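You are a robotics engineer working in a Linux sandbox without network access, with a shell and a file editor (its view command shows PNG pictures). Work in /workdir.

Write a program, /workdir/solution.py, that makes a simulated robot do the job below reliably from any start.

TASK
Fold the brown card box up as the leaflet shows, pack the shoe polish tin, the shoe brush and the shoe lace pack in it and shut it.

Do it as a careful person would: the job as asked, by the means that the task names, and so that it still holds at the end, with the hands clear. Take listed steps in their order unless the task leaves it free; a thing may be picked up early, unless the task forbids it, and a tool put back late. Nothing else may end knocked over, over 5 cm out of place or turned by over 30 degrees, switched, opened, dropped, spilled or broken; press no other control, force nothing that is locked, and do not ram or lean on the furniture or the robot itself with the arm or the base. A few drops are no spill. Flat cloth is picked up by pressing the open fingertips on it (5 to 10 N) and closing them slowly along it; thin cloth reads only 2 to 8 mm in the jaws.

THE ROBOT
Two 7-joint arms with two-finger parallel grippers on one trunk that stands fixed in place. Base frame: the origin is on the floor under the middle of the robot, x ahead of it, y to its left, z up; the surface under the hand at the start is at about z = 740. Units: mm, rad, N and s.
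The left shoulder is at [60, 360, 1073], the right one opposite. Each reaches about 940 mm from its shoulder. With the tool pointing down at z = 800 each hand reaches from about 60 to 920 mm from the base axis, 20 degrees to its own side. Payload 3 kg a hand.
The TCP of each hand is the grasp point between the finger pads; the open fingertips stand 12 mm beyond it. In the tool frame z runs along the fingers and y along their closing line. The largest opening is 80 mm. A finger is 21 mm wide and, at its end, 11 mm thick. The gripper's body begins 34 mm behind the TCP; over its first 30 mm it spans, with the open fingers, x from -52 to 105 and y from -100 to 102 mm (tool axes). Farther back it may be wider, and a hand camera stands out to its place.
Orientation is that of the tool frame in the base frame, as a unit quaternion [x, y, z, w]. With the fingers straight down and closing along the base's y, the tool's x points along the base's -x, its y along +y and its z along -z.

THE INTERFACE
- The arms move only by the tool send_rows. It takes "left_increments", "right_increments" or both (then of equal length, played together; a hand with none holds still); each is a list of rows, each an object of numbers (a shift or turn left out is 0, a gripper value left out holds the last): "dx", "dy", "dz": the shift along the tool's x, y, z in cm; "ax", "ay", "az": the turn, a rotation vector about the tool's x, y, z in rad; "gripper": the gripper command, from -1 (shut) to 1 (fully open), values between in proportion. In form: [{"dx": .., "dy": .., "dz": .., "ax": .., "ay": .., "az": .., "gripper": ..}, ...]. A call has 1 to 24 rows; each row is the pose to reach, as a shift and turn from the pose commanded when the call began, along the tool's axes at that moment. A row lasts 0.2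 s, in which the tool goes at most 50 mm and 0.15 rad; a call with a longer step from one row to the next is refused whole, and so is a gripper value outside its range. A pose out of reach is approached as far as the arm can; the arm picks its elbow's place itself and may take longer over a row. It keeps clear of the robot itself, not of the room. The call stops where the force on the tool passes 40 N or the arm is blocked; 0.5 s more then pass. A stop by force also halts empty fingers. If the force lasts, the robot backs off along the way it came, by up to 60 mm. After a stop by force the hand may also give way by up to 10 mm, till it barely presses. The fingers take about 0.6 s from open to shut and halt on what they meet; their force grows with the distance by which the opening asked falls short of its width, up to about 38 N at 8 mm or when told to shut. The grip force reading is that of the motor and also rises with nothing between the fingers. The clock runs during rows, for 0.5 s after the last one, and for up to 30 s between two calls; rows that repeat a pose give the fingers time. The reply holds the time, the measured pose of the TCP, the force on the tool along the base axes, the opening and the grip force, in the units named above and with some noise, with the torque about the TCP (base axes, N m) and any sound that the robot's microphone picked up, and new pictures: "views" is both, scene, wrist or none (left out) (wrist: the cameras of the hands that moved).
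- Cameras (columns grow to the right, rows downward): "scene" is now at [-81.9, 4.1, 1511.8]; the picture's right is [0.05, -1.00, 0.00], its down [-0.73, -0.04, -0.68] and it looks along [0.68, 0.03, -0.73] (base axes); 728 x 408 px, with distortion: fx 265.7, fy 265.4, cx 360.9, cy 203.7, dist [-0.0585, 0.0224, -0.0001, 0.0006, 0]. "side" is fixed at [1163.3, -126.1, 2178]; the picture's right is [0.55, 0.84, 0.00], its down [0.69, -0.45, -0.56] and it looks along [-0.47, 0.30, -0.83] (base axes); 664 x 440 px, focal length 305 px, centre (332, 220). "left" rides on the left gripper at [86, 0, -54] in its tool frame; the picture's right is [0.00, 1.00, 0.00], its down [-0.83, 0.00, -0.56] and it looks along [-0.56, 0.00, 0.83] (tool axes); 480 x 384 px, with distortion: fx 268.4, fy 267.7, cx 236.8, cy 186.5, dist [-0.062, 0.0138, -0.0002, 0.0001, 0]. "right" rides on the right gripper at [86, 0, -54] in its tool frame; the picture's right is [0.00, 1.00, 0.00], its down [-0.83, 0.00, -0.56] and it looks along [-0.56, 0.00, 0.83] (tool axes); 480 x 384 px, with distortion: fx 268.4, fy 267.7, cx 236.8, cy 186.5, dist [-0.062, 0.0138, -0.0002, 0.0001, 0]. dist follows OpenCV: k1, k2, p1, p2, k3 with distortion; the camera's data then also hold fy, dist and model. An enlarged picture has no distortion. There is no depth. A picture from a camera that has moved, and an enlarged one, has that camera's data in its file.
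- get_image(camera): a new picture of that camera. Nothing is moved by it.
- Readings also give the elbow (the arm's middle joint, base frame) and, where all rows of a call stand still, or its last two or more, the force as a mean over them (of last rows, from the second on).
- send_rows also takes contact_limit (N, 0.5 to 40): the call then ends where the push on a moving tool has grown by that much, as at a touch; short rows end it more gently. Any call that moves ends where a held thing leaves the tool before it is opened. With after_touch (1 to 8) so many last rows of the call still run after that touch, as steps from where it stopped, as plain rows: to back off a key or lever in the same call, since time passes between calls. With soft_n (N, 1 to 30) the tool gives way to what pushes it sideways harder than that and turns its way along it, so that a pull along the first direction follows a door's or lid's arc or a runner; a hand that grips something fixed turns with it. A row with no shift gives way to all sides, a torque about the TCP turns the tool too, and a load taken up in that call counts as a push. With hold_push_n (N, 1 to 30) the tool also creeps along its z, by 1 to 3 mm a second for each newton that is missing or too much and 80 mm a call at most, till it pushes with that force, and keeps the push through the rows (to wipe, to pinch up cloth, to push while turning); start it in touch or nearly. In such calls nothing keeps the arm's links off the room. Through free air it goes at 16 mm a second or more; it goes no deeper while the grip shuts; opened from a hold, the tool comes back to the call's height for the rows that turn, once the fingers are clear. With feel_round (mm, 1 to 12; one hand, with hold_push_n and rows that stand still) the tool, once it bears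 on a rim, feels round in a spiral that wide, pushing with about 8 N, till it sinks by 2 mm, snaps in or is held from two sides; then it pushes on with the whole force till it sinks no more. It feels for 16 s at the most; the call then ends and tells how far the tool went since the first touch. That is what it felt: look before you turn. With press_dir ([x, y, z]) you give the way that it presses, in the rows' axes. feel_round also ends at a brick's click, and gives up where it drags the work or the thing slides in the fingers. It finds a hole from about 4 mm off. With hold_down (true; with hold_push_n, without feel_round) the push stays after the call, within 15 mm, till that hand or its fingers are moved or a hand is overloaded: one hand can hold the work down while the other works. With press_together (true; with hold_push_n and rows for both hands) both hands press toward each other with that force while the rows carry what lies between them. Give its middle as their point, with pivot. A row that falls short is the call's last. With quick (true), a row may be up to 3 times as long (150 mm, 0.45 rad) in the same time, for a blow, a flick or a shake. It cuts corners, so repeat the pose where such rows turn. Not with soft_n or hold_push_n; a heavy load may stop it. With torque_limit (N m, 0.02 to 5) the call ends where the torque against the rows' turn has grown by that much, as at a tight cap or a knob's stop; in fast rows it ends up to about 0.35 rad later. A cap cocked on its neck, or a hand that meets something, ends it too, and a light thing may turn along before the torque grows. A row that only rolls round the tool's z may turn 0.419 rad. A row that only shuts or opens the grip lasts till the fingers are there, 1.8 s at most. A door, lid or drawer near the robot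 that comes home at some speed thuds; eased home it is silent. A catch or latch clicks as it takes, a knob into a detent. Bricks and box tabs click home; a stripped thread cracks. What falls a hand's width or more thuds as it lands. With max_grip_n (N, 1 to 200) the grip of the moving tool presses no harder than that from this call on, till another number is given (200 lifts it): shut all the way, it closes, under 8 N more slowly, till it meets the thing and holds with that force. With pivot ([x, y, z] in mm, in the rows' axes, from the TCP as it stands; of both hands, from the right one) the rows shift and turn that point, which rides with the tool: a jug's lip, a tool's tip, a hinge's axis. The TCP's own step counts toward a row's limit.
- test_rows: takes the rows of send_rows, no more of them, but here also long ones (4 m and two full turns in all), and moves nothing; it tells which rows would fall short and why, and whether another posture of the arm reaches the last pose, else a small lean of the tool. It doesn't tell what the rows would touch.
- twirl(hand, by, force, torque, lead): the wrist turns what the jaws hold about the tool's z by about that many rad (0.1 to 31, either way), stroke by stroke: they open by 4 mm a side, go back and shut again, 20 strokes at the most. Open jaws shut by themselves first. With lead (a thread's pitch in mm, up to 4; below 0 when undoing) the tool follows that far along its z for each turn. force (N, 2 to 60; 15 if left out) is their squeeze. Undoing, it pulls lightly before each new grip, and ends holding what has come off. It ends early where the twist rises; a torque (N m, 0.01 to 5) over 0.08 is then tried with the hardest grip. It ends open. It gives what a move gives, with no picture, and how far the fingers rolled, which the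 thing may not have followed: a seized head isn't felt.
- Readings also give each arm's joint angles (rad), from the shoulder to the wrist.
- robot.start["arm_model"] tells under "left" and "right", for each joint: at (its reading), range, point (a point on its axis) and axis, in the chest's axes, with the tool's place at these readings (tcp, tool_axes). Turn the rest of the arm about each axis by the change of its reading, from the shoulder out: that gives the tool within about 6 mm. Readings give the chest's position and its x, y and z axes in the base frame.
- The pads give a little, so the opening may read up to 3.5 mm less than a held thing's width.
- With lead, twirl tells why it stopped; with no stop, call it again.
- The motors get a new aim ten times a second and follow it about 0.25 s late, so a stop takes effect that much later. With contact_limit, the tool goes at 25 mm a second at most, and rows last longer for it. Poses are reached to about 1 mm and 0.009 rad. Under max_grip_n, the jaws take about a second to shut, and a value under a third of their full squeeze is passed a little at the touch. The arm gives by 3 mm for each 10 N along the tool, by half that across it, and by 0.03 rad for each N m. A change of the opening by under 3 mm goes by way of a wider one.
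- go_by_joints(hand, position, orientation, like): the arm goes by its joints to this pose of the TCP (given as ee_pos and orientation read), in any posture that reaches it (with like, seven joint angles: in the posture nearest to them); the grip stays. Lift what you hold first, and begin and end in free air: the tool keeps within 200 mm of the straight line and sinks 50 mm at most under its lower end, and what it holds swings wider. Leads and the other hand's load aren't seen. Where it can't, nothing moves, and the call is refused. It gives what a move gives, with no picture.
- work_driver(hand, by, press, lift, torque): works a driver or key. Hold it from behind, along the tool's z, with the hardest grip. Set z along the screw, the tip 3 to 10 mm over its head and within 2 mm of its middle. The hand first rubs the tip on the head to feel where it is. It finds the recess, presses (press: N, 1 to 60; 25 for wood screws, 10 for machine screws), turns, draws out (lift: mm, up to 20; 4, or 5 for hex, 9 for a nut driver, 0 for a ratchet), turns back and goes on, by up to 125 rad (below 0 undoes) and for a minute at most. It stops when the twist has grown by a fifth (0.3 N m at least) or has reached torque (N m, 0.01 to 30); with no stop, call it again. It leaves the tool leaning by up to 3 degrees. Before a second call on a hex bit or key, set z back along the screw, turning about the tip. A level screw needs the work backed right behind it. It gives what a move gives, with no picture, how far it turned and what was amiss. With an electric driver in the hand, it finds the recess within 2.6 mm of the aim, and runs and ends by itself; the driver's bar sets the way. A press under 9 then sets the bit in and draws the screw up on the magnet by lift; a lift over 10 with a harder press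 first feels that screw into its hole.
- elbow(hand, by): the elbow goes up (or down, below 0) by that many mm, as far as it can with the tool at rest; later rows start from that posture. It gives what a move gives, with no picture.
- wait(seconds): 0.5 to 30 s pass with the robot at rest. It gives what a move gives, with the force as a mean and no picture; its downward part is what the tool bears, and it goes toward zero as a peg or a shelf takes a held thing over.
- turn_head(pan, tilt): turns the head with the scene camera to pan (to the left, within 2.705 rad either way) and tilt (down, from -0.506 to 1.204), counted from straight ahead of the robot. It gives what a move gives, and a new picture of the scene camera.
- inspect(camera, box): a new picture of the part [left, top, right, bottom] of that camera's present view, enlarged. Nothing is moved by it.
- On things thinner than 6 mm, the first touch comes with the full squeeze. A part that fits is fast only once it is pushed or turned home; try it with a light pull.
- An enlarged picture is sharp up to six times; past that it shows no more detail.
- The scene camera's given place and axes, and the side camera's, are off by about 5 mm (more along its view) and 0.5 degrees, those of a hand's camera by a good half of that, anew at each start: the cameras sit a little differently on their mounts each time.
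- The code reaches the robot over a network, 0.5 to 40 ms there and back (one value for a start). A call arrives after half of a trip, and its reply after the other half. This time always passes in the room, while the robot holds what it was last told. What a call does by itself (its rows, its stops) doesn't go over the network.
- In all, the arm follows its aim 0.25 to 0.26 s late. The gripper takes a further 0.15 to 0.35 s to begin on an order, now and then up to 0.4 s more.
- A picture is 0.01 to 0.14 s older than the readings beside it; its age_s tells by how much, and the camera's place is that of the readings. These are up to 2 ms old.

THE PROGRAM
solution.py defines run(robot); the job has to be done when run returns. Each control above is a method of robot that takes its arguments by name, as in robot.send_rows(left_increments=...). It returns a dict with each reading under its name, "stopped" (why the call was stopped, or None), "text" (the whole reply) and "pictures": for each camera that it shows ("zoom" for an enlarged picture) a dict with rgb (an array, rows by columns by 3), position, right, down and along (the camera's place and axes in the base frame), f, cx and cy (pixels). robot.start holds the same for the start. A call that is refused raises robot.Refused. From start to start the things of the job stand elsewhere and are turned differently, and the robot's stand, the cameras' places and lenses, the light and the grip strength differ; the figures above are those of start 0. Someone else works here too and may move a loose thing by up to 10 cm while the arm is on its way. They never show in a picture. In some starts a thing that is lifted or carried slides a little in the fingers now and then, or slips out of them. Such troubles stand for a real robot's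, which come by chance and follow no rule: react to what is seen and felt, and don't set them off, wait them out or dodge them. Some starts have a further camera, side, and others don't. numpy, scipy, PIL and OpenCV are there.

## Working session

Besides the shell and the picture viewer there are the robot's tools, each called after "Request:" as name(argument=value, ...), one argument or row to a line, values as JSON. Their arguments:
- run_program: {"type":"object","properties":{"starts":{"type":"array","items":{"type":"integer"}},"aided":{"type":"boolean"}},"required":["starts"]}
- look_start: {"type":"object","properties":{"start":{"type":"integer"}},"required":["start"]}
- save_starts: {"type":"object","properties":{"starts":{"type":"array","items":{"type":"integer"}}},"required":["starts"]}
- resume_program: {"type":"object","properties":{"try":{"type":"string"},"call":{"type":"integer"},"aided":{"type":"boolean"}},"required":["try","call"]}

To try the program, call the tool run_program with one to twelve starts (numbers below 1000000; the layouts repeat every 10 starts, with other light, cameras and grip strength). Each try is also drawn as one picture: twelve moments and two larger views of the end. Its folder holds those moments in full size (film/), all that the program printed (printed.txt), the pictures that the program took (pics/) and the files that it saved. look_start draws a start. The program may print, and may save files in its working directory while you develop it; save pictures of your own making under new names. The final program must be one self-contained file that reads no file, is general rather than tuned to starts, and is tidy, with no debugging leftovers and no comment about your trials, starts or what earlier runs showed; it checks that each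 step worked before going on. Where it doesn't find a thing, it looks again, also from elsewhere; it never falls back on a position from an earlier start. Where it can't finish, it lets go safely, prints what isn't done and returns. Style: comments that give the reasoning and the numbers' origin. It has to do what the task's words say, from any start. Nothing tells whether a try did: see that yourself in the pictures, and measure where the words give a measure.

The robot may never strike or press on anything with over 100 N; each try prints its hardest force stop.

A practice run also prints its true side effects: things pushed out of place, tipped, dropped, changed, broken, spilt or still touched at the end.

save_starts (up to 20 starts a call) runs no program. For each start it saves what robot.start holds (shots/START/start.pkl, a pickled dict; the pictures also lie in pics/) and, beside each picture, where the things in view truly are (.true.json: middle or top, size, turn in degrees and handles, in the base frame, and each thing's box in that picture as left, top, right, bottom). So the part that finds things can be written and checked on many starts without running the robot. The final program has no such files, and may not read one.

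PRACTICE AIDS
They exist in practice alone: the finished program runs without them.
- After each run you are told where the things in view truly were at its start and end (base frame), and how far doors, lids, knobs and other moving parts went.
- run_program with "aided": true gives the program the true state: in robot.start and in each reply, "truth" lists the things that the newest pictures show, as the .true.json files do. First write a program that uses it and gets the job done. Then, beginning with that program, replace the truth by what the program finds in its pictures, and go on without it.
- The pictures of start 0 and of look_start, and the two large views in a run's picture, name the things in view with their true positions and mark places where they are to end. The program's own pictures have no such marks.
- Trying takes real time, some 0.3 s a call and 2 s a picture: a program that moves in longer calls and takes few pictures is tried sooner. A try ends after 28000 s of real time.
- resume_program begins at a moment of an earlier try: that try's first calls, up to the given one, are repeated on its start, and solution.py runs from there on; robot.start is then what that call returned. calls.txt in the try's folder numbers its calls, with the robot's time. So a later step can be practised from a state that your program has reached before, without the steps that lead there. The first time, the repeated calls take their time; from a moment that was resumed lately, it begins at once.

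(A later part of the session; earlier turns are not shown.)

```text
truly, parts that move: brown card box left inner wall turns from 90 (shut) to 0 (open) degrees: -0 at the start, -0 to 107.4 on the way, 89.1 at the end; brown card box left back ear turns from 90 (shut) to 0 (open) degrees: 0 at the start, -3.5 to 152.7 on the way, 89.3 at the end; brown card box left wall top turns from 90 (shut) to 0 (open) degrees: -0 at the start, -0.4 to 92.2 on the way, 90.1 at the end; brown card box left outer wall turns from 90 (shut) to 0 (open) degrees: -0 at the start, -2 to 90.6 on the way, 89.5 at the end; brown card box left lid wing turns from 90 (shut) to 0 (open) degrees: 0 at the start, -1.3 to 161.7 on the way, 88.8 at the end; brown card box left front ear turns from 90 (shut) to 0 (open) degrees: -0 at the start, -1.9 to 155.9 on the way, 89.4 at the end; brown card box back wall turns from 90 (shut) to 0 (open) degrees: -0 at the start, -0 to 91.3 on the way, 91.3 at the end; brown card box lid turns from 90 (shut) to 0 (open) degrees: -0 at the start, -2.7 to 91.3 on the way, 91.1 at the end
The box is folded, packed and shut.

start 123: the program ran to its end; ended at 662 s after 273 calls; force stops 0; side effects: none; picture: runs/076_start123/film.png
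truly, at the start (base frame, mm): brown card box middle [647.0, 76.0, 741.0], turned -110.0 degrees; shoe polish tin middle [619.0, 326.0, 749.0], turned -111.0 degrees; brown card box inside top [651.0, 75.0, 742.0], turned -110.0 degrees; shoe brush middle [657.0, -292.0, 751.0], turned -103.0 degrees; shoe lace pack middle [726.0, -321.0, 749.0], turned -86.0 degrees; brown card box right inner wall middle [592.0, -77.0, 741.0], turned to -0.0 degrees (shut 90.0, open 0.0); brown card box right wall top middle [602.0, -51.0, 741.0], turned to -0.0 degrees (shut 90.0, open 0.0); brown card box front wall middle [577.0, 101.0, 741.0], turned to 0.0 degrees (shut 90.0, open 0.0); brown card box left front ear middle [612.0, 194.0, 741.0], turned to -0.0 degrees (shut 90.0, open 0.0); brown card box right outer wall middle [611.0, -25.0, 741.0], turned to -0.0 degrees (shut 90.0, open 0.0); brown card box right front ear middle [545.0, 7.0, 741.0], turned to -0.0 degrees (shut 90.0, open 0.0); brown card box right back ear middle [682.0, -42.0, 741.0], turned to 0.0 degrees (shut 90.0, open 0.0); brown card box left outer wall middle [683.0, 177.0, 741.0], turned to -0.0 degrees (shut 90.0, open 0.0); brown card box left wall top middle [692.0, 204.0, 741.0], turned to -0.0 degrees (shut 90.0, open 0.0); brown card box left inner wall middle [701.0, 230.0, 741.0], turned to -0.0 degrees (shut 90.0, open 0.0); brown card box back wall middle [717.0, 51.0, 741.0], turned to -0.0 degrees (shut 90.0, open 0.0)
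truly, at the end (base frame, mm): brown card box middle [595.0, 4.0, 741.0], turned -91.0 degrees; shoe polish tin middle [593.0, 39.0, 751.0], turned -115.0 degrees; brown card box inside top [599.0, 4.0, 742.0], turned -91.0 degrees; shoe brush middle [595.0, -41.0, 753.0], turned 180.0 degrees; shoe lace pack middle [588.0, -5.0, 751.0], turned -179.0 degrees; brown card box right wall top middle [594.0, -75.0, 793.0], turned to 87.5 degrees (shut 90.0, open 0.0); brown card box right back ear middle [621.0, -75.0, 765.0], turned to 89.4 degrees (shut 90.0, open 0.0); brown card box right outer wall middle [594.0, -77.0, 767.0], turned to 89.5 degrees (shut 90.0, open 0.0); brown card box right inner wall middle [594.0, -72.0, 768.0], turned to 91.7 degrees (shut 90.0, open 0.0); brown card box right lid wing middle [593.0, -69.0, 772.0], turned to 88.8 degrees (shut 90.0, open 0.0); brown card box left wall top middle [596.0, 83.0, 793.0], turned to 90.4 degrees (shut 90.0, open 0.0); brown card box right front ear middle [564.0, -74.0, 767.0], turned to 89.4 degrees (shut 90.0, open 0.0); brown card box left front ear middle [567.0, 83.0, 767.0], turned to 89.4 degrees (shut 90.0, open 0.0); brown card box left outer wall middle [596.0, 85.0, 767.0], turned to 89.5 degrees (shut 90.0, open 0.0); brown card box left lid wing middle [596.0, 77.0, 772.0], turned to 88.8 degrees (shut 90.0, open 0.0); brown card box left inner wall middle [596.0, 80.0, 768.0], turned to 88.8 degrees (shut 90.0, open 0.0)
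truly, parts that move: brown card box right inner wall turns from 90 (shut) to 0 (open) degrees: -0 at the start, -0 to 110.6 on the way, 91.7 at the end; brown card box right wall top turns from 90 (shut) to 0 (open) degrees: -0 at the start, -0.3 to 88.6 on the way, 87.5 at the end; brown card box front wall turns from 90 (shut) to 0 (open) degrees: 0 at the start, 0 to 138.2 on the way, 85.3 at the end; brown card box left front ear turns from 90 (shut) to 0 (open) degrees: -0 at the start, -1.9 to 156.7 on the way, 89.4 at the end; brown card box right outer wall turns from 90 (shut) to 0 (open) degrees: -0 at the start, -2 to 90.9 on the way, 89.5 at the end; brown card box right front ear turns from 90 (shut) to 0 (open) degrees: -0 at the start, -1.9 to 155.9 on the way, 89.4 at the end; brown card box right back ear turns from 90 (shut) to 0 (open) degrees: 0 at the start, -1.2 to 151.4 on the way, 89.4 at the end; brown card box left outer wall turns from 90 (shut) to 0 (open) degrees: -0 at the start, -2.1 to 90.7 on the way, 89.5 at the end
The box is folded, packed and shut.

start 124: the program ran to its end; ended at 436 s after 177 calls; force stops 2, the hardest at 44 N; side effects: none; picture: runs/076_start124/film.png
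truly, at the start (base frame, mm): brown card box middle [645.0, 62.0, 741.0], turned -66.0 degrees; shoe polish tin middle [640.0, 306.0, 749.0], turned -111.0 degrees; brown card box inside top [649.0, 63.0, 742.0], turned -66.0 degrees; shoe brush middle [627.0, -278.0, 751.0], turned -88.0 degrees; shoe lace pack middle [725.0, -288.0, 749.0], turned -90.0 degrees; brown card box left inner wall middle [580.0, 211.0, 741.0], turned to -0.0 degrees (shut 90.0, open 0.0); brown card box left wall top middle [591.0, 186.0, 741.0], turned to -0.0 degrees (shut 90.0, open 0.0); brown card box left outer wall middle [602.0, 160.0, 741.0], turned to -0.0 degrees (shut 90.0, open 0.0); brown card box left front ear middle [538.0, 123.0, 741.0], turned to -0.0 degrees (shut 90.0, open 0.0); brown card box left back ear middle [672.0, 182.0, 741.0], turned to 0.0 degrees (shut 90.0, open 0.0); brown card box left lid wing middle [745.0, 205.0, 741.0], turned to 0.0 degrees (shut 90.0, open 0.0); brown card box right front ear middle [618.0, -58.0, 741.0], turned to -0.0 degrees (shut 90.0, open 0.0); brown card box front wall middle [577.0, 32.0, 741.0], turned to 0.0 degrees (shut 90.0, open 0.0); brown card box back wall middle [713.0, 91.0, 741.0], turned to -0.0 degrees (shut 90.0, open 0.0); brown card box lid middle [780.0, 121.0, 741.0], turned to -0.0 degrees (shut 90.0, open 0.0); brown card box right inner wall middle [710.0, -88.0, 741.0], turned to -0.0 degrees (shut 90.0, open 0.0)
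truly, at the end (base frame, mm): brown card box middle [589.0, 5.0, 741.0], turned -90.0 degrees; shoe polish tin middle [640.0, 306.0, 749.0], turned -111.0 degrees; brown card box inside top [593.0, 5.0, 742.0], turned -90.0 degrees; shoe brush middle [627.0, -278.0, 751.0], turned -88.0 degrees; shoe lace pack middle [725.0, -288.0, 749.0], turned -90.0 degrees; brown card box right wall top middle [589.0, -74.0, 793.0], turned to 88.0 degrees (shut 90.0, open 0.0); brown card box right front ear middle [559.0, -74.0, 767.0], turned to 89.4 degrees (shut 90.0, open 0.0); brown card box right lid wing middle [640.0, -87.0, 842.0], turned to 1.3 degrees (shut 90.0, open 0.0); brown card box right inner wall middle [589.0, -71.0, 768.0], turned to 91.2 degrees (shut 90.0, open 0.0); brown card box right outer wall middle [589.0, -76.0, 767.0], turned to 89.4 degrees (shut 90.0, open 0.0); brown card box right back ear middle [617.0, -74.0, 766.0], turned to 89.4 degrees (shut 90.0, open 0.0); brown card box front wall middle [538.0, 5.0, 767.0], turned to 85.8 degrees (shut 90.0, open 0.0); brown card box lid middle [641.0, 5.0, 840.0], turned to -0.2 degrees (shut 90.0, open 0.0); brown card box tuck flap middle [643.0, 5.0, 910.0], turned to -0.0 degrees (shut 90.0, open 0.0); brown card box back wall middle [638.0, 5.0, 767.0], turned to 88.2 degrees (shut 90.0, open 0.0); brown card box left lid wing middle [641.0, 96.0, 842.0], turned to -1.2 degrees (shut 90.0, open 0.0)
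truly, parts that move: brown card box left inner wall turns from 90 (shut) to 0 (open) degrees: -0 at the start, -0.8 to 122.8 on the way, 5.1 at the end; brown card box left wall top turns from 90 (shut) to 0 (open) degrees: -0 at the start, -5 to 106 on the way, 69.6 at the end; brown card box left outer wall turns from 90 (shut) to 0 (open) degrees: -0 at the start, -2 to 90.7 on the way, 64 at the end; brown card box left front ear turns from 90 (shut) to 0 (open) degrees: -0 at the start, -2.3 to 157.5 on the way, 84.1 at the end; brown card box left back ear turns from 90 (shut) to 0 (open) degrees: 0 at the start, -4.1 to 151.4 on the way, 86 at the end; brown card box left lid wing turns from 90 (shut) to 0 (open) degrees: 0 at the start, -1.3 to 0.3 on the way, -1.2 at the end; brown card box right front ear turns from 90 (shut) to 0 (open) degrees: -0 at the start, -2.3 to 155 on the way, 89.4 at the end; brown card box front wall turns from 90 (shut) to 0 (open) degrees: 0 at the start, 0 to 138.4 on the way, 85.8 at the end
Stopped: the tab of the left wall does not click in. Not done: raise and roll in the side walls; pack the tin; pack the brush; pack the lace pack; fold in the left wing; fold in the right wing and the tuck flap, and shut the lid.

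start 125: the program ran to its end; ended at 722 s after 306 calls; force stops 0; side effects: none; picture: runs/076_start125/film.png
truly, at the start (base frame, mm): brown card box middle [631.0, -54.0, 741.0], turned -103.0 degrees; shoe polish tin middle [666.0, 297.0, 749.0], turned -101.0 degrees; brown card box inside top [635.0, -55.0, 742.0], turned -103.0 degrees; shoe brush middle [619.0, -309.0, 751.0], turned -75.0 degrees; shoe lace pack middle [727.0, -329.0, 749.0], turned -82.0 degrees; brown card box left inner wall middle [668.0, 105.0, 741.0], turned to -0.0 degrees (shut 90.0, open 0.0); brown card box left wall top middle [662.0, 78.0, 741.0], turned to -0.0 degrees (shut 90.0, open 0.0); brown card box left outer wall middle [655.0, 50.0, 741.0], turned to -0.0 degrees (shut 90.0, open 0.0); brown card box left back ear middle [724.0, 26.0, 741.0], turned to 0.0 degrees (shut 90.0, open 0.0); brown card box left front ear middle [583.0, 59.0, 741.0], turned to -0.0 degrees (shut 90.0, open 0.0); brown card box left lid wing middle [797.0, 1.0, 741.0], turned to 0.0 degrees (shut 90.0, open 0.0); brown card box back wall middle [703.0, -71.0, 741.0], turned to -0.0 degrees (shut 90.0, open 0.0); brown card box front wall middle [559.0, -37.0, 741.0], turned to 0.0 degrees (shut 90.0, open 0.0); brown card box right inner wall middle [594.0, -212.0, 741.0], turned to -0.0 degrees (shut 90.0, open 0.0); brown card box lid middle [775.0, -88.0, 741.0], turned to -0.0 degrees (shut 90.0, open 0.0); brown card box right wall top middle [600.0, -185.0, 741.0], turned to -0.0 degrees (shut 90.0, open 0.0)
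truly, at the end (base frame, mm): brown card box middle [591.0, 7.0, 741.0], turned -93.0 degrees; shoe polish tin middle [592.0, 44.0, 751.0], turned -102.0 degrees; brown card box inside top [595.0, 7.0, 742.0], turned -93.0 degrees; shoe brush middle [593.0, -37.0, 753.0], turned 179.0 degrees; shoe lace pack middle [590.0, -1.0, 751.0], turned 177.0 degrees; brown card box right wall top middle [587.0, -71.0, 793.0], turned to 85.5 degrees (shut 90.0, open 0.0); brown card box right back ear middle [614.0, -73.0, 765.0], turned to 89.4 degrees (shut 90.0, open 0.0); brown card box right outer wall middle [587.0, -74.0, 767.0], turned to 89.5 degrees (shut 90.0, open 0.0); brown card box right inner wall middle [587.0, -69.0, 768.0], turned to 93.7 degrees (shut 90.0, open 0.0); brown card box right lid wing middle [587.0, -65.0, 772.0], turned to 89.2 degrees (shut 90.0, open 0.0); brown card box left wall top middle [594.0, 86.0, 793.0], turned to 87.7 degrees (shut 90.0, open 0.0); brown card box right front ear middle [558.0, -70.0, 767.0], turned to 89.4 degrees (shut 90.0, open 0.0); brown card box left front ear middle [565.0, 87.0, 767.0], turned to 89.4 degrees (shut 90.0, open 0.0); brown card box left outer wall middle [595.0, 88.0, 767.0], turned to 89.5 degrees (shut 90.0, open 0.0); brown card box left inner wall middle [594.0, 83.0, 768.0], turned to 91.4 degrees (shut 90.0, open 0.0); brown card box left lid wing middle [594.0, 80.0, 772.0], turned to 88.8 degrees (shut 90.0, open 0.0)
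truly, parts that move: brown card box left inner wall turns from 90 (shut) to 0 (open) degrees: -0 at the start, -0 to 107.8 on the way, 91.4 at the end; brown card box left wall top turns from 90 (shut) to 0 (open) degrees: -0 at the start, -0.2 to 91.9 on the way, 87.7 at the end; brown card box left outer wall turns from 90 (shut) to 0 (open) degrees: -0 at the start, -2.2 to 90.6 on the way, 89.5 at the end; brown card box left back ear turns from 90 (shut) to 0 (open) degrees: 0 at the start, -3.9 to 153.8 on the way, 89.3 at the end; brown card box left front ear turns from 90 (shut) to 0 (open) degrees: -0 at the start, -4.7 to 156.6 on the way, 89.4 at the end; brown card box left lid wing turns from 90 (shut) to 0 (open) degrees: 0 at the start, -1.4 to 161.9 on the way, 88.8 at the end; brown card box back wall turns from 90 (shut) to 0 (open) degrees: -0 at the start, -0 to 91 on the way, 91 at the end; brown card box front wall turns from 90 (shut) to 0 (open) degrees: 0 at the start, 0 to 139.9 on the way, 85.5 at the end
The box is folded, packed and shut.

start 126: the program ran to its end; ended at 690 s after 290 calls; force stops 0; side effects: none; picture: runs/076_start126/film.png
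truly, at the start (base frame, mm): brown card box middle [654.0, 24.0, 741.0], turned -62.0 degrees; shoe polish tin middle [661.0, 277.0, 749.0], turned -99.0 degrees; brown card box inside top [657.0, 26.0, 742.0], turned -62.0 degrees; shoe brush middle [640.0, -274.0, 751.0], turned -59.0 degrees; shoe lace pack middle [740.0, -285.0, 749.0], turned -90.0 degrees; brown card box right front ear middle [635.0, -98.0, 741.0], turned to -0.0 degrees (shut 90.0, open 0.0); brown card box left inner wall middle [578.0, 168.0, 741.0], turned to -0.0 degrees (shut 90.0, open 0.0); brown card box left wall top middle [591.0, 144.0, 741.0], turned to -0.0 degrees (shut 90.0, open 0.0); brown card box left outer wall middle [604.0, 119.0, 741.0], turned to -0.0 degrees (shut 90.0, open 0.0); brown card box left front ear middle [543.0, 78.0, 741.0], turned to -0.0 degrees (shut 90.0, open 0.0); brown card box right inner wall middle [729.0, -121.0, 741.0], turned to -0.0 degrees (shut 90.0, open 0.0); brown card box right wall top middle [716.0, -96.0, 741.0], turned to -0.0 degrees (shut 90.0, open 0.0); brown card box left back ear middle [672.0, 145.0, 741.0], turned to 0.0 degrees (shut 90.0, open 0.0); brown card box right outer wall middle [703.0, -71.0, 741.0], turned to -0.0 degrees (shut 90.0, open 0.0); brown card box front wall middle [588.0, -11.0, 741.0], turned to 0.0 degrees (shut 90.0, open 0.0); brown card box left lid wing middle [744.0, 174.0, 741.0], turned to 0.0 degrees (shut 90.0, open 0.0)
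truly, at the end (base frame, mm): brown card box middle [602.0, 2.0, 741.0], turned -92.0 degrees; shoe polish tin middle [602.0, 39.0, 751.0], turned -85.0 degrees; brown card box inside top [606.0, 2.0, 742.0], turned -92.0 degrees; shoe brush middle [601.0, -41.0, 753.0], turned -179.0 degrees; shoe lace pack middle [598.0, -7.0, 751.0], turned 179.0 degrees; brown card box right wall top middle [598.0, -77.0, 793.0], turned to 87.0 degrees (shut 90.0, open 0.0); brown card box right back ear middle [625.0, -78.0, 765.0], turned to 89.4 degrees (shut 90.0, open 0.0); brown card box right outer wall middle [598.0, -79.0, 767.0], turned to 89.5 degrees (shut 90.0, open 0.0); brown card box right inner wall middle [598.0, -74.0, 768.0], turned to 92.2 degrees (shut 90.0, open 0.0); brown card box right lid wing middle [598.0, -70.0, 772.0], turned to 91.0 degrees (shut 90.0, open 0.0); brown card box right front ear middle [569.0, -76.0, 767.0], turned to 89.4 degrees (shut 90.0, open 0.0); brown card box left wall top middle [605.0, 80.0, 793.0], turned to 88.6 degrees (shut 90.0, open 0.0); brown card box left front ear middle [575.0, 82.0, 767.0], turned to 89.4 degrees (shut 90.0, open 0.0); brown card box left outer wall middle [605.0, 83.0, 767.0], turned to 89.5 degrees (shut 90.0, open 0.0); brown card box left lid wing middle [604.0, 75.0, 772.0], turned to 88.8 degrees (shut 90.0, open 0.0); brown card box left inner wall middle [605.0, 78.0, 768.0], turned to 90.6 degrees (shut 90.0, open 0.0)
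truly, parts that move: brown card box right front ear turns from 90 (shut) to 0 (open) degrees: -0 at the start, -4 to 155.8 on the way, 89.4 at the end; brown card box left inner wall turns from 90 (shut) to 0 (open) degrees: -0 at the start, -0 to 107.5 on the way, 90.6 at the end; brown card box left wall top turns from 90 (shut) to 0 (open) degrees: -0 at the start, -0.3 to 92.6 on the way, 88.6 at the end; brown card box left outer wall turns from 90 (shut) to 0 (open) degrees: -0 at the start, -2.3 to 90.7 on the way, 89.5 at the end; brown card box left front ear turns from 90 (shut) to 0 (open) degrees: -0 at the start, -4 to 154.6 on the way, 89.4 at the end; brown card box right inner wall turns from 90 (shut) to 0 (open) degrees: -0 at the start, -0 to 112.1 on the way, 92.2 at the end; brown card box right wall top turns from 90 (shut) to 0 (open) degrees: -0 at the start, -0.5 to 88.7 on the way, 87 at the end; brown card box left back ear turns from 90 (shut) to 0 (open) degrees: 0 at the start, -4.6 to 153.4 on the way, 89.3 at the end
The box is folded, packed and shut.

start 127: the program ran to its end; ended at 656 s after 273 calls; force stops 0; side effects: none; picture: runs/076_start127/film.png
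truly, at the start (base frame, mm): brown card box middle [633.0, -49.0, 741.0], turned -105.0 degrees; shoe polish tin middle [669.0, 330.0, 749.0], turned -91.0 degrees; brown card box inside top [637.0, -50.0, 742.0], turned -105.0 degrees; shoe brush middle [623.0, -312.0, 751.0], turned -101.0 degrees; shoe lace pack middle [736.0, -328.0, 749.0], turned -91.0 degrees; brown card box left inner wall middle [674.0, 109.0, 741.0], turned to -0.0 degrees (shut 90.0, open 0.0); brown card box left wall top middle [667.0, 82.0, 741.0], turned to -0.0 degrees (shut 90.0, open 0.0); brown card box left front ear middle [588.0, 66.0, 741.0], turned to -0.0 degrees (shut 90.0, open 0.0); brown card box left outer wall middle [660.0, 55.0, 741.0], turned to -0.0 degrees (shut 90.0, open 0.0); brown card box right inner wall middle [592.0, -206.0, 741.0], turned to -0.0 degrees (shut 90.0, open 0.0); brown card box right wall top middle [599.0, -180.0, 741.0], turned to -0.0 degrees (shut 90.0, open 0.0); brown card box left back ear middle [729.0, 29.0, 741.0], turned to 0.0 degrees (shut 90.0, open 0.0); brown card box right outer wall middle [606.0, -152.0, 741.0], turned to -0.0 degrees (shut 90.0, open 0.0); brown card box right front ear middle [538.0, -126.0, 741.0], turned to -0.0 degrees (shut 90.0, open 0.0); brown card box right back ear middle [679.0, -163.0, 741.0], turned to 0.0 degrees (shut 90.0, open 0.0); brown card box front wall middle [561.0, -30.0, 741.0], turned to 0.0 degrees (shut 90.0, open 0.0)
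truly, at the end (base frame, mm): brown card box middle [597.0, 12.0, 741.0], turned -90.0 degrees; shoe polish tin middle [598.0, 48.0, 751.0], turned -99.0 degrees; brown card box inside top [601.0, 12.0, 742.0], turned -90.0 degrees; shoe brush middle [598.0, -33.0, 753.0], turned 180.0 degrees; shoe lace pack middle [594.0, 3.0, 751.0], turned 179.0 degrees; brown card box right wall top middle [597.0, -67.0, 793.0], turned to 87.4 degrees (shut 90.0, open 0.0); brown card box right back ear middle [624.0, -67.0, 765.0], turned to 89.4 degrees (shut 90.0, open 0.0); brown card box right outer wall middle [597.0, -69.0, 767.0], turned to 89.5 degrees (shut 90.0, open 0.0); brown card box right inner wall middle [597.0, -64.0, 768.0], turned to 91.8 degrees (shut 90.0, open 0.0); brown card box right lid wing middle [596.0, -61.0, 772.0], turned to 90.2 degrees (shut 90.0, open 0.0); brown card box left wall top middle [598.0, 90.0, 793.0], turned to 89.5 degrees (shut 90.0, open 0.0); brown card box right front ear middle [567.0, -67.0, 767.0], turned to 89.4 degrees (shut 90.0, open 0.0); brown card box left front ear middle [568.0, 90.0, 767.0], turned to 89.4 degrees (shut 90.0, open 0.0); brown card box left outer wall middle [598.0, 93.0, 767.0], turned to 89.5 degrees (shut 90.0, open 0.0); brown card box left lid wing middle [597.0, 84.0, 772.0], turned to 88.8 degrees (shut 90.0, open 0.0); brown card box left inner wall middle [598.0, 87.0, 768.0], turned to 89.7 degrees (shut 90.0, open 0.0)
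truly, parts that move: brown card box left inner wall turns from 90 (shut) to 0 (open) degrees: -0 at the start, -0.2 to 108.4 on the way, 89.7 at the end; brown card box left wall top turns from 90 (shut) to 0 (open) degrees: -0 at the start, -0.5 to 91 on the way, 89.5 at the end; brown card box left front ear turns from 90 (shut) to 0 (open) degrees: -0 at the start, -2.6 to 153.9 on the way, 89.4 at the end; brown card box left outer wall turns from 90 (shut) to 0 (open) degrees: -0 at the start, -2.9 to 90.7 on the way, 89.5 at the end; brown card box right inner wall turns from 90 (shut) to 0 (open) degrees: -0 at the start, -0 to 109.6 on the way, 91.8 at the end; brown card box right wall top turns from 90 (shut) to 0 (open) degrees: -0 at the start, -0.4 to 88.3 on the way, 87.4 at the end; brown card box left back ear turns from 90 (shut) to 0 (open) degrees: 0 at the start, -4.2 to 152.8 on the way, 89.4 at the end; brown card box right outer wall turns from 90 (shut) to 0 (open) degrees: -0 at the start, -2.1 to 90.8 on the way, 89.5 at the end
The box is folded, packed and shut.

start 128: the program ran to its end; ended at 669 s after 274 calls; force stops 0; side effects: none; picture: runs/076_start128/film.png
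truly, at the start (base frame, mm): brown card box middle [655.0, -27.0, 741.0], turned -118.0 degrees; shoe polish tin middle [656.0, 278.0, 749.0], turned -76.0 degrees; brown card box inside top [658.0, -29.0, 742.0], turned -118.0 degrees; shoe brush middle [648.0, -281.0, 751.0], turned -78.0 degrees; shoe lace pack middle [722.0, -268.0, 749.0], turned -69.0 degrees; brown card box right inner wall middle [578.0, -171.0, 741.0], turned to -0.0 degrees (shut 90.0, open 0.0); brown card box right wall top middle [591.0, -146.0, 741.0], turned to -0.0 degrees (shut 90.0, open 0.0); brown card box right back ear middle [672.0, -149.0, 741.0], turned to 0.0 degrees (shut 90.0, open 0.0); brown card box right lid wing middle [743.0, -178.0, 741.0], turned to 0.0 degrees (shut 90.0, open 0.0); brown card box right outer wall middle [604.0, -121.0, 741.0], turned to -0.0 degrees (shut 90.0, open 0.0); brown card box left front ear middle [638.0, 95.0, 741.0], turned to -0.0 degrees (shut 90.0, open 0.0); brown card box left inner wall middle [732.0, 117.0, 741.0], turned to -0.0 degrees (shut 90.0, open 0.0); brown card box left wall top middle [719.0, 92.0, 741.0], turned to -0.0 degrees (shut 90.0, open 0.0); brown card box left outer wall middle [705.0, 67.0, 741.0], turned to -0.0 degrees (shut 90.0, open 0.0); brown card box right front ear middle [544.0, -80.0, 741.0], turned to -0.0 degrees (shut 90.0, open 0.0); brown card box back wall middle [721.0, -62.0, 741.0], turned to -0.0 degrees (shut 90.0, open 0.0)
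truly, at the end (base frame, mm): brown card box middle [592.0, 7.0, 741.0], turned -92.0 degrees; shoe polish tin middle [596.0, 43.0, 751.0], turned -84.0 degrees; brown card box inside top [596.0, 7.0, 742.0], turned -92.0 degrees; shoe brush middle [595.0, -38.0, 753.0], turned 178.0 degrees; shoe lace pack middle [589.0, -2.0, 751.0], turned 177.0 degrees; brown card box right wall top middle [589.0, -72.0, 793.0], turned to 87.5 degrees (shut 90.0, open 0.0); brown card box right back ear middle [616.0, -73.0, 765.0], turned to 89.4 degrees (shut 90.0, open 0.0); brown card box right outer wall middle [589.0, -74.0, 767.0], turned to 89.5 degrees (shut 90.0, open 0.0); brown card box right inner wall middle [589.0, -69.0, 768.0], turned to 91.7 degrees (shut 90.0, open 0.0); brown card box right lid wing middle [589.0, -66.0, 772.0], turned to 88.8 degrees (shut 90.0, open 0.0); brown card box left wall top middle [596.0, 86.0, 793.0], turned to 89.8 degrees (shut 90.0, open 0.0); brown card box right front ear middle [560.0, -70.0, 767.0], turned to 89.4 degrees (shut 90.0, open 0.0); brown card box left front ear middle [566.0, 87.0, 767.0], turned to 89.4 degrees (shut 90.0, open 0.0); brown card box left outer wall middle [596.0, 88.0, 767.0], turned to 89.5 degrees (shut 90.0, open 0.0); brown card box left lid wing middle [595.0, 80.0, 772.0], turned to 88.8 degrees (shut 90.0, open 0.0); brown card box left inner wall middle [596.0, 83.0, 768.0], turned to 89.4 degrees (shut 90.0, open 0.0)
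truly, parts that move: brown card box right inner wall turns from 90 (shut) to 0 (open) degrees: -0 at the start, -0 to 110.4 on the way, 91.7 at the end; brown card box right wall top turns from 90 (shut) to 0 (open) degrees: -0 at the start, -0.3 to 88.1 on the way, 87.5 at the end; brown card box right back ear turns from 90 (shut) to 0 (open) degrees: 0 at the start, -1.1 to 153.4 on the way, 89.4 at the end; brown card box right lid wing turns from 90 (shut) to 0 (open) degrees: 0 at the start, 0 to 152.6 on the way, 88.8 at the end; brown card box right outer wall turns from 90 (shut) to 0 (open) degrees: -0 at the start, -2 to 90.9 on the way, 89.5 at the end; brown card box left front ear turns from 90 (shut) to 0 (open) degrees: -0 at the start, -1.7 to 157.1 on the way, 89.4 at the end; brown card box left inner wall turns from 90 (shut) to 0 (open) degrees: -0 at the start, -0 to 108.3 on the way, 89.4 at the end; brown card box left wall top turns from 90 (shut) to 0 (open) degrees: -0 at the start, -0.2 to 92.1 on the way, 89.8 at the end
The box is folded, packed and shut.

start 129: the program ran to its end; ended at 672 s after 275 calls; force stops 0; side effects: none; picture: runs/076_start129/film.png
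truly, at the start (base frame, mm): brown card box middle [613.0, -2.0, 741.0], turned -90.0 degrees; shoe polish tin middle [624.0, 334.0, 749.0], turned -86.0 degrees; brown card box inside top [617.0, -2.0, 742.0], turned -90.0 degrees; shoe brush middle [615.0, -334.0, 751.0], turned -88.0 degrees; shoe lace pack middle [728.0, -262.0, 749.0], turned -78.0 degrees; brown card box right inner wall middle [614.0, -165.0, 741.0], turned to -0.0 degrees (shut 90.0, open 0.0); brown card box right wall top middle [614.0, -137.0, 741.0], turned to -0.0 degrees (shut 90.0, open 0.0); brown card box right outer wall middle [613.0, -109.0, 741.0], turned to -0.0 degrees (shut 90.0, open 0.0); brown card box right front ear middle [541.0, -101.0, 741.0], turned to -0.0 degrees (shut 90.0, open 0.0); brown card box left front ear middle [540.0, 97.0, 741.0], turned to -0.0 degrees (shut 90.0, open 0.0); brown card box right back ear middle [686.0, -101.0, 741.0], turned to 0.0 degrees (shut 90.0, open 0.0); brown card box left inner wall middle [613.0, 161.0, 741.0], turned to -0.0 degrees (shut 90.0, open 0.0); brown card box left wall top middle [613.0, 134.0, 741.0], turned to -0.0 degrees (shut 90.0, open 0.0); brown card box left outer wall middle [613.0, 105.0, 741.0], turned to -0.0 degrees (shut 90.0, open 0.0); brown card box right lid wing middle [763.0, -93.0, 741.0], turned to 0.0 degrees (shut 90.0, open 0.0); brown card box front wall middle [539.0, -2.0, 741.0], turned to 0.0 degrees (shut 90.0, open 0.0)
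truly, at the end (base frame, mm): brown card box middle [578.0, 39.0, 741.0], turned -89.0 degrees; shoe polish tin middle [575.0, 76.0, 751.0], turned -81.0 degrees; brown card box inside top [582.0, 39.0, 742.0], turned -89.0 degrees; shoe brush middle [579.0, -5.0, 753.0], turned -178.0 degrees; shoe lace pack middle [576.0, 29.0, 751.0], turned -179.0 degrees; brown card box right wall top middle [579.0, -40.0, 793.0], turned to 85.5 degrees (shut 90.0, open 0.0); brown card box right back ear middle [606.0, -40.0, 765.0], turned to 89.4 degrees (shut 90.0, open 0.0); brown card box right outer wall middle [579.0, -42.0, 767.0], turned to 89.5 degrees (shut 90.0, open 0.0); brown card box right inner wall middle [579.0, -37.0, 768.0], turned to 93.7 degrees (shut 90.0, open 0.0); brown card box right lid wing middle [578.0, -34.0, 772.0], turned to 89.7 degrees (shut 90.0, open 0.0); brown card box left wall top middle [577.0, 117.0, 793.0], turned to 89.2 degrees (shut 90.0, open 0.0); brown card box right front ear middle [549.0, -40.0, 767.0], turned to 89.4 degrees (shut 90.0, open 0.0); brown card box left outer wall middle [577.0, 120.0, 767.0], turned to 89.5 degrees (shut 90.0, open 0.0); brown card box left front ear middle [547.0, 117.0, 767.0], turned to 89.4 degrees (shut 90.0, open 0.0); brown card box left lid wing middle [576.0, 112.0, 772.0], turned to 88.8 degrees (shut 90.0, open 0.0); brown card box left inner wall middle [577.0, 115.0, 768.0], turned to 90.0 degrees (shut 90.0, open 0.0)
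truly, parts that move: brown card box right inner wall turns from 90 (shut) to 0 (open) degrees: -0 at the start, -0 to 119.5 on the way, 93.7 at the end; brown card box right wall top turns from 90 (shut) to 0 (open) degrees: -0 at the start, -0.2 to 88.1 on the way, 85.5 at the end; brown card box right outer wall turns from 90 (shut) to 0 (open) degrees: -0 at the start, -2.7 to 90.9 on the way, 89.5 at the end; brown card box right front ear turns from 90 (shut) to 0 (open) degrees: -0 at the start, -4.3 to 154.9 on the way, 89.4 at the end; brown card box left front ear turns from 90 (shut) to 0 (open) degrees: -0 at the start, -4.3 to 157 on the way, 89.4 at the end; brown card box right back ear turns from 90 (shut) to 0 (open) degrees: 0 at the start, -1.1 to 154.9 on the way, 89.4 at the end; brown card box left inner wall turns from 90 (shut) to 0 (open) degrees: -0 at the start, -0 to 107.1 on the way, 90 at the end; brown card box left wall top turns from 90 (shut) to 0 (open) degrees: -0 at the start, -0.4 to 91.4 on the way, 89.2 at the end
The box is folded, packed and shut.
```

View /workdir/runs/076_start124/film.png

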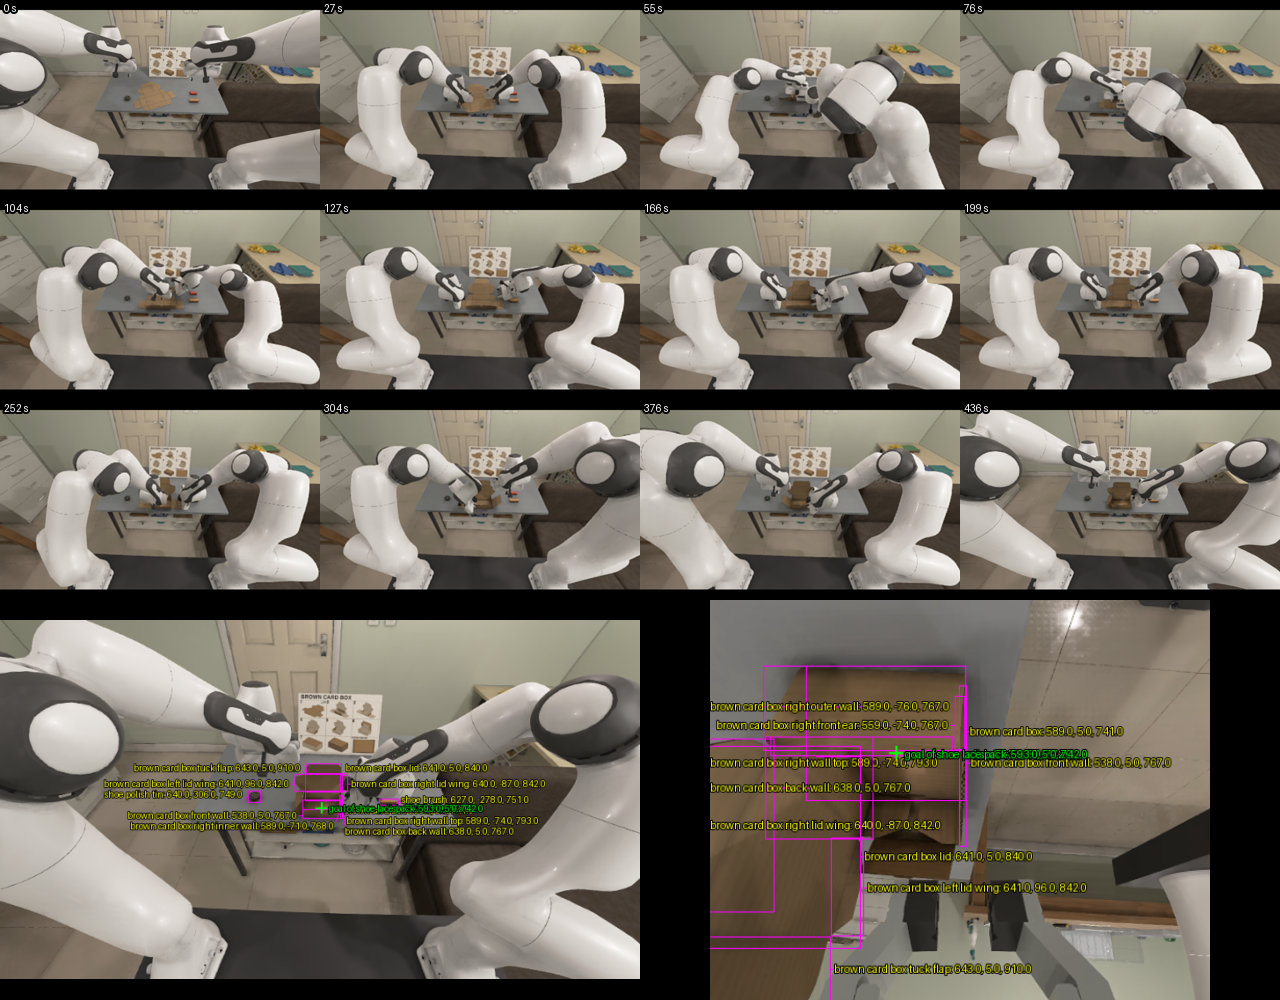

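```bash
cd /workdir; ls runs/076_start124 runs/076_start124/film; ls runs/076_start124/pics | tail -24; sed -n 138,180p runs/076_start124/calls.txt | cut -c1-210
```

```text
runs/076_start124:
calls.txt
film
film.png
pics
printed.txt
solution.py

runs/076_start124/film:
00_0s.png
01_27s.png
02_55s.png
03_76s.png
04_104s.png
05_127s.png
06_166s.png
07_199s.png
08_252s.png
09_304s.png
10_376s.png
11_436s.png
076_right.json
076_right.png
105_left.json
105_left.png
105_right.json
105_right.png
132_left.json
132_left.png
132_right.json
132_right.png
152_right.json
152_right.png
172_left.json
172_left.png
172_right.json
172_right.png
186_left.json
186_left.png
196_left.json
196_left.png
205_left.json
205_left.png
212_left.json
212_left.png
138 341.0 s send_rows
139 344.9 s send_rows
140 353.0 s send_rows
141 355.1 s send_rows
142 356.4 s send_rows
143 359.9 s send_rows
144 361.2 s send_rows
145 362.1 s send_rows
146 363.4 s send_rows
147 364.5 s send_rows
148 367.9 s send_rows
149 368.6 s send_rows
150 370.1 s wait
151 371.8 s send_rows
152 375.9 s send_rows
153 378.8 s send_rows
154 381.3 s send_rows
155 383.0 s send_rows
156 386.1 s send_rows
157 387.0 s send_rows
158 389.1 s send_rows
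159 389.9 s send_rows
160 394.2 s send_rows
161 395.7 s send_rows
162 398.4 s send_rows
163 401.1 s send_rows
164 404.4 s send_rows
165 405.3 s send_rows
166 406.0 s send_rows
167 407.5 s send_rows
168 412.0 s send_rows
169 413.6 s send_rows
170 416.3 s send_rows
171 418.8 s send_rows
172 420.5 s send_rows
173 422.7 s send_rows
174 427.0 s send_rows
175 428.5 s send_rows
176 432.6 s send_rows
177 435.8 s send_rows
```

```bash
cd /workdir; cmp solution.py dev/final_076.py && echo same; wc -l solution.py; ls dev dev/v2; ls runs | tail -20
```

```text
same
1556 solution.py
dev:
base.py
chk.py
e1.py
ev.py
fake.py
fake_hooks.py
final_066.py
final_076.py
kin.py
lg.py
lid.py
m_steps_040.py
m_steps_043.py
m_steps_046.py
m_steps_052.py
mk.sh
mont.py
ov.py
smoke_lid.py
sol_051.py
v1
v1_old
v2
v2_063
v2_066
v2_072
v2_074
v2_076
vis.py
vt.py
z_run_force.py
z_run_full.py
z_run_lid.py

dev/v2:
a_motion.py
b_blank.py
c_vision.py
k_look.py
m_walls.py
p_pack.py
r_lid.py
y_dev.py
z_run.py
074_start33
074_start34
074_start35
074_start37
075_start40
075_start41
075_start42
075_start43
075_start45
075_start47
076_start120
076_start121
076_start122
076_start123
076_start124
076_start125
076_start126
076_start127
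076_start128
076_start129
```

View /workdir/runs/076_start120/film.png

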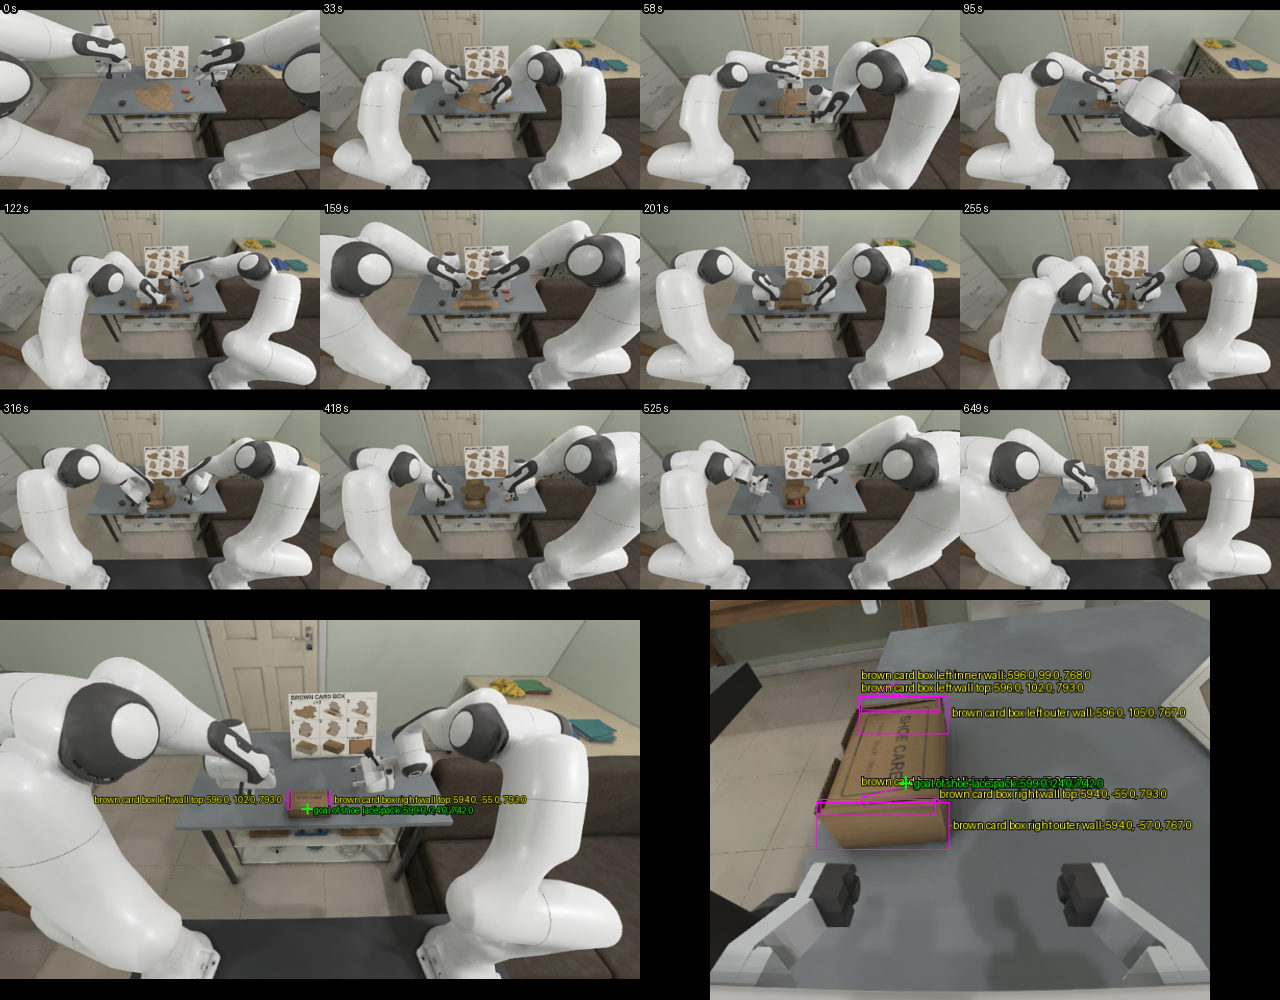

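```bash
cd /workdir; ls runs/076_start120 runs/076_start120/film; ls runs/076_start120/pics | tail -8; cat runs/076_start120/printed.txt; python3 - <<'E'
from PIL import Image
import glob
W=Image.new('RGB',(5*400,2*320))
for i in range(10):
    im=Image.open(f'runs/076_start{120+i}/film.png').crop((710,600,1210,1000)).resize((400,320))
    W.paste(im,((i%5)*400,(i//5)*320))
W.save('/tmp/ends076.png')
E
```

```text
runs/076_start120:
calls.txt
film
film.png
pics
printed.txt
solution.py

runs/076_start120/film:
00_0s.png
01_33s.png
02_58s.png
03_95s.png
04_122s.png
05_159s.png
06_201s.png
07_255s.png
08_316s.png
09_418s.png
10_525s.png
11_649s.png
280_right.json
280_right.png
299_right.json
299_right.png
300_right.json
300_right.png
320_right.json
320_right.png
The box is folded, packed and shut.
```

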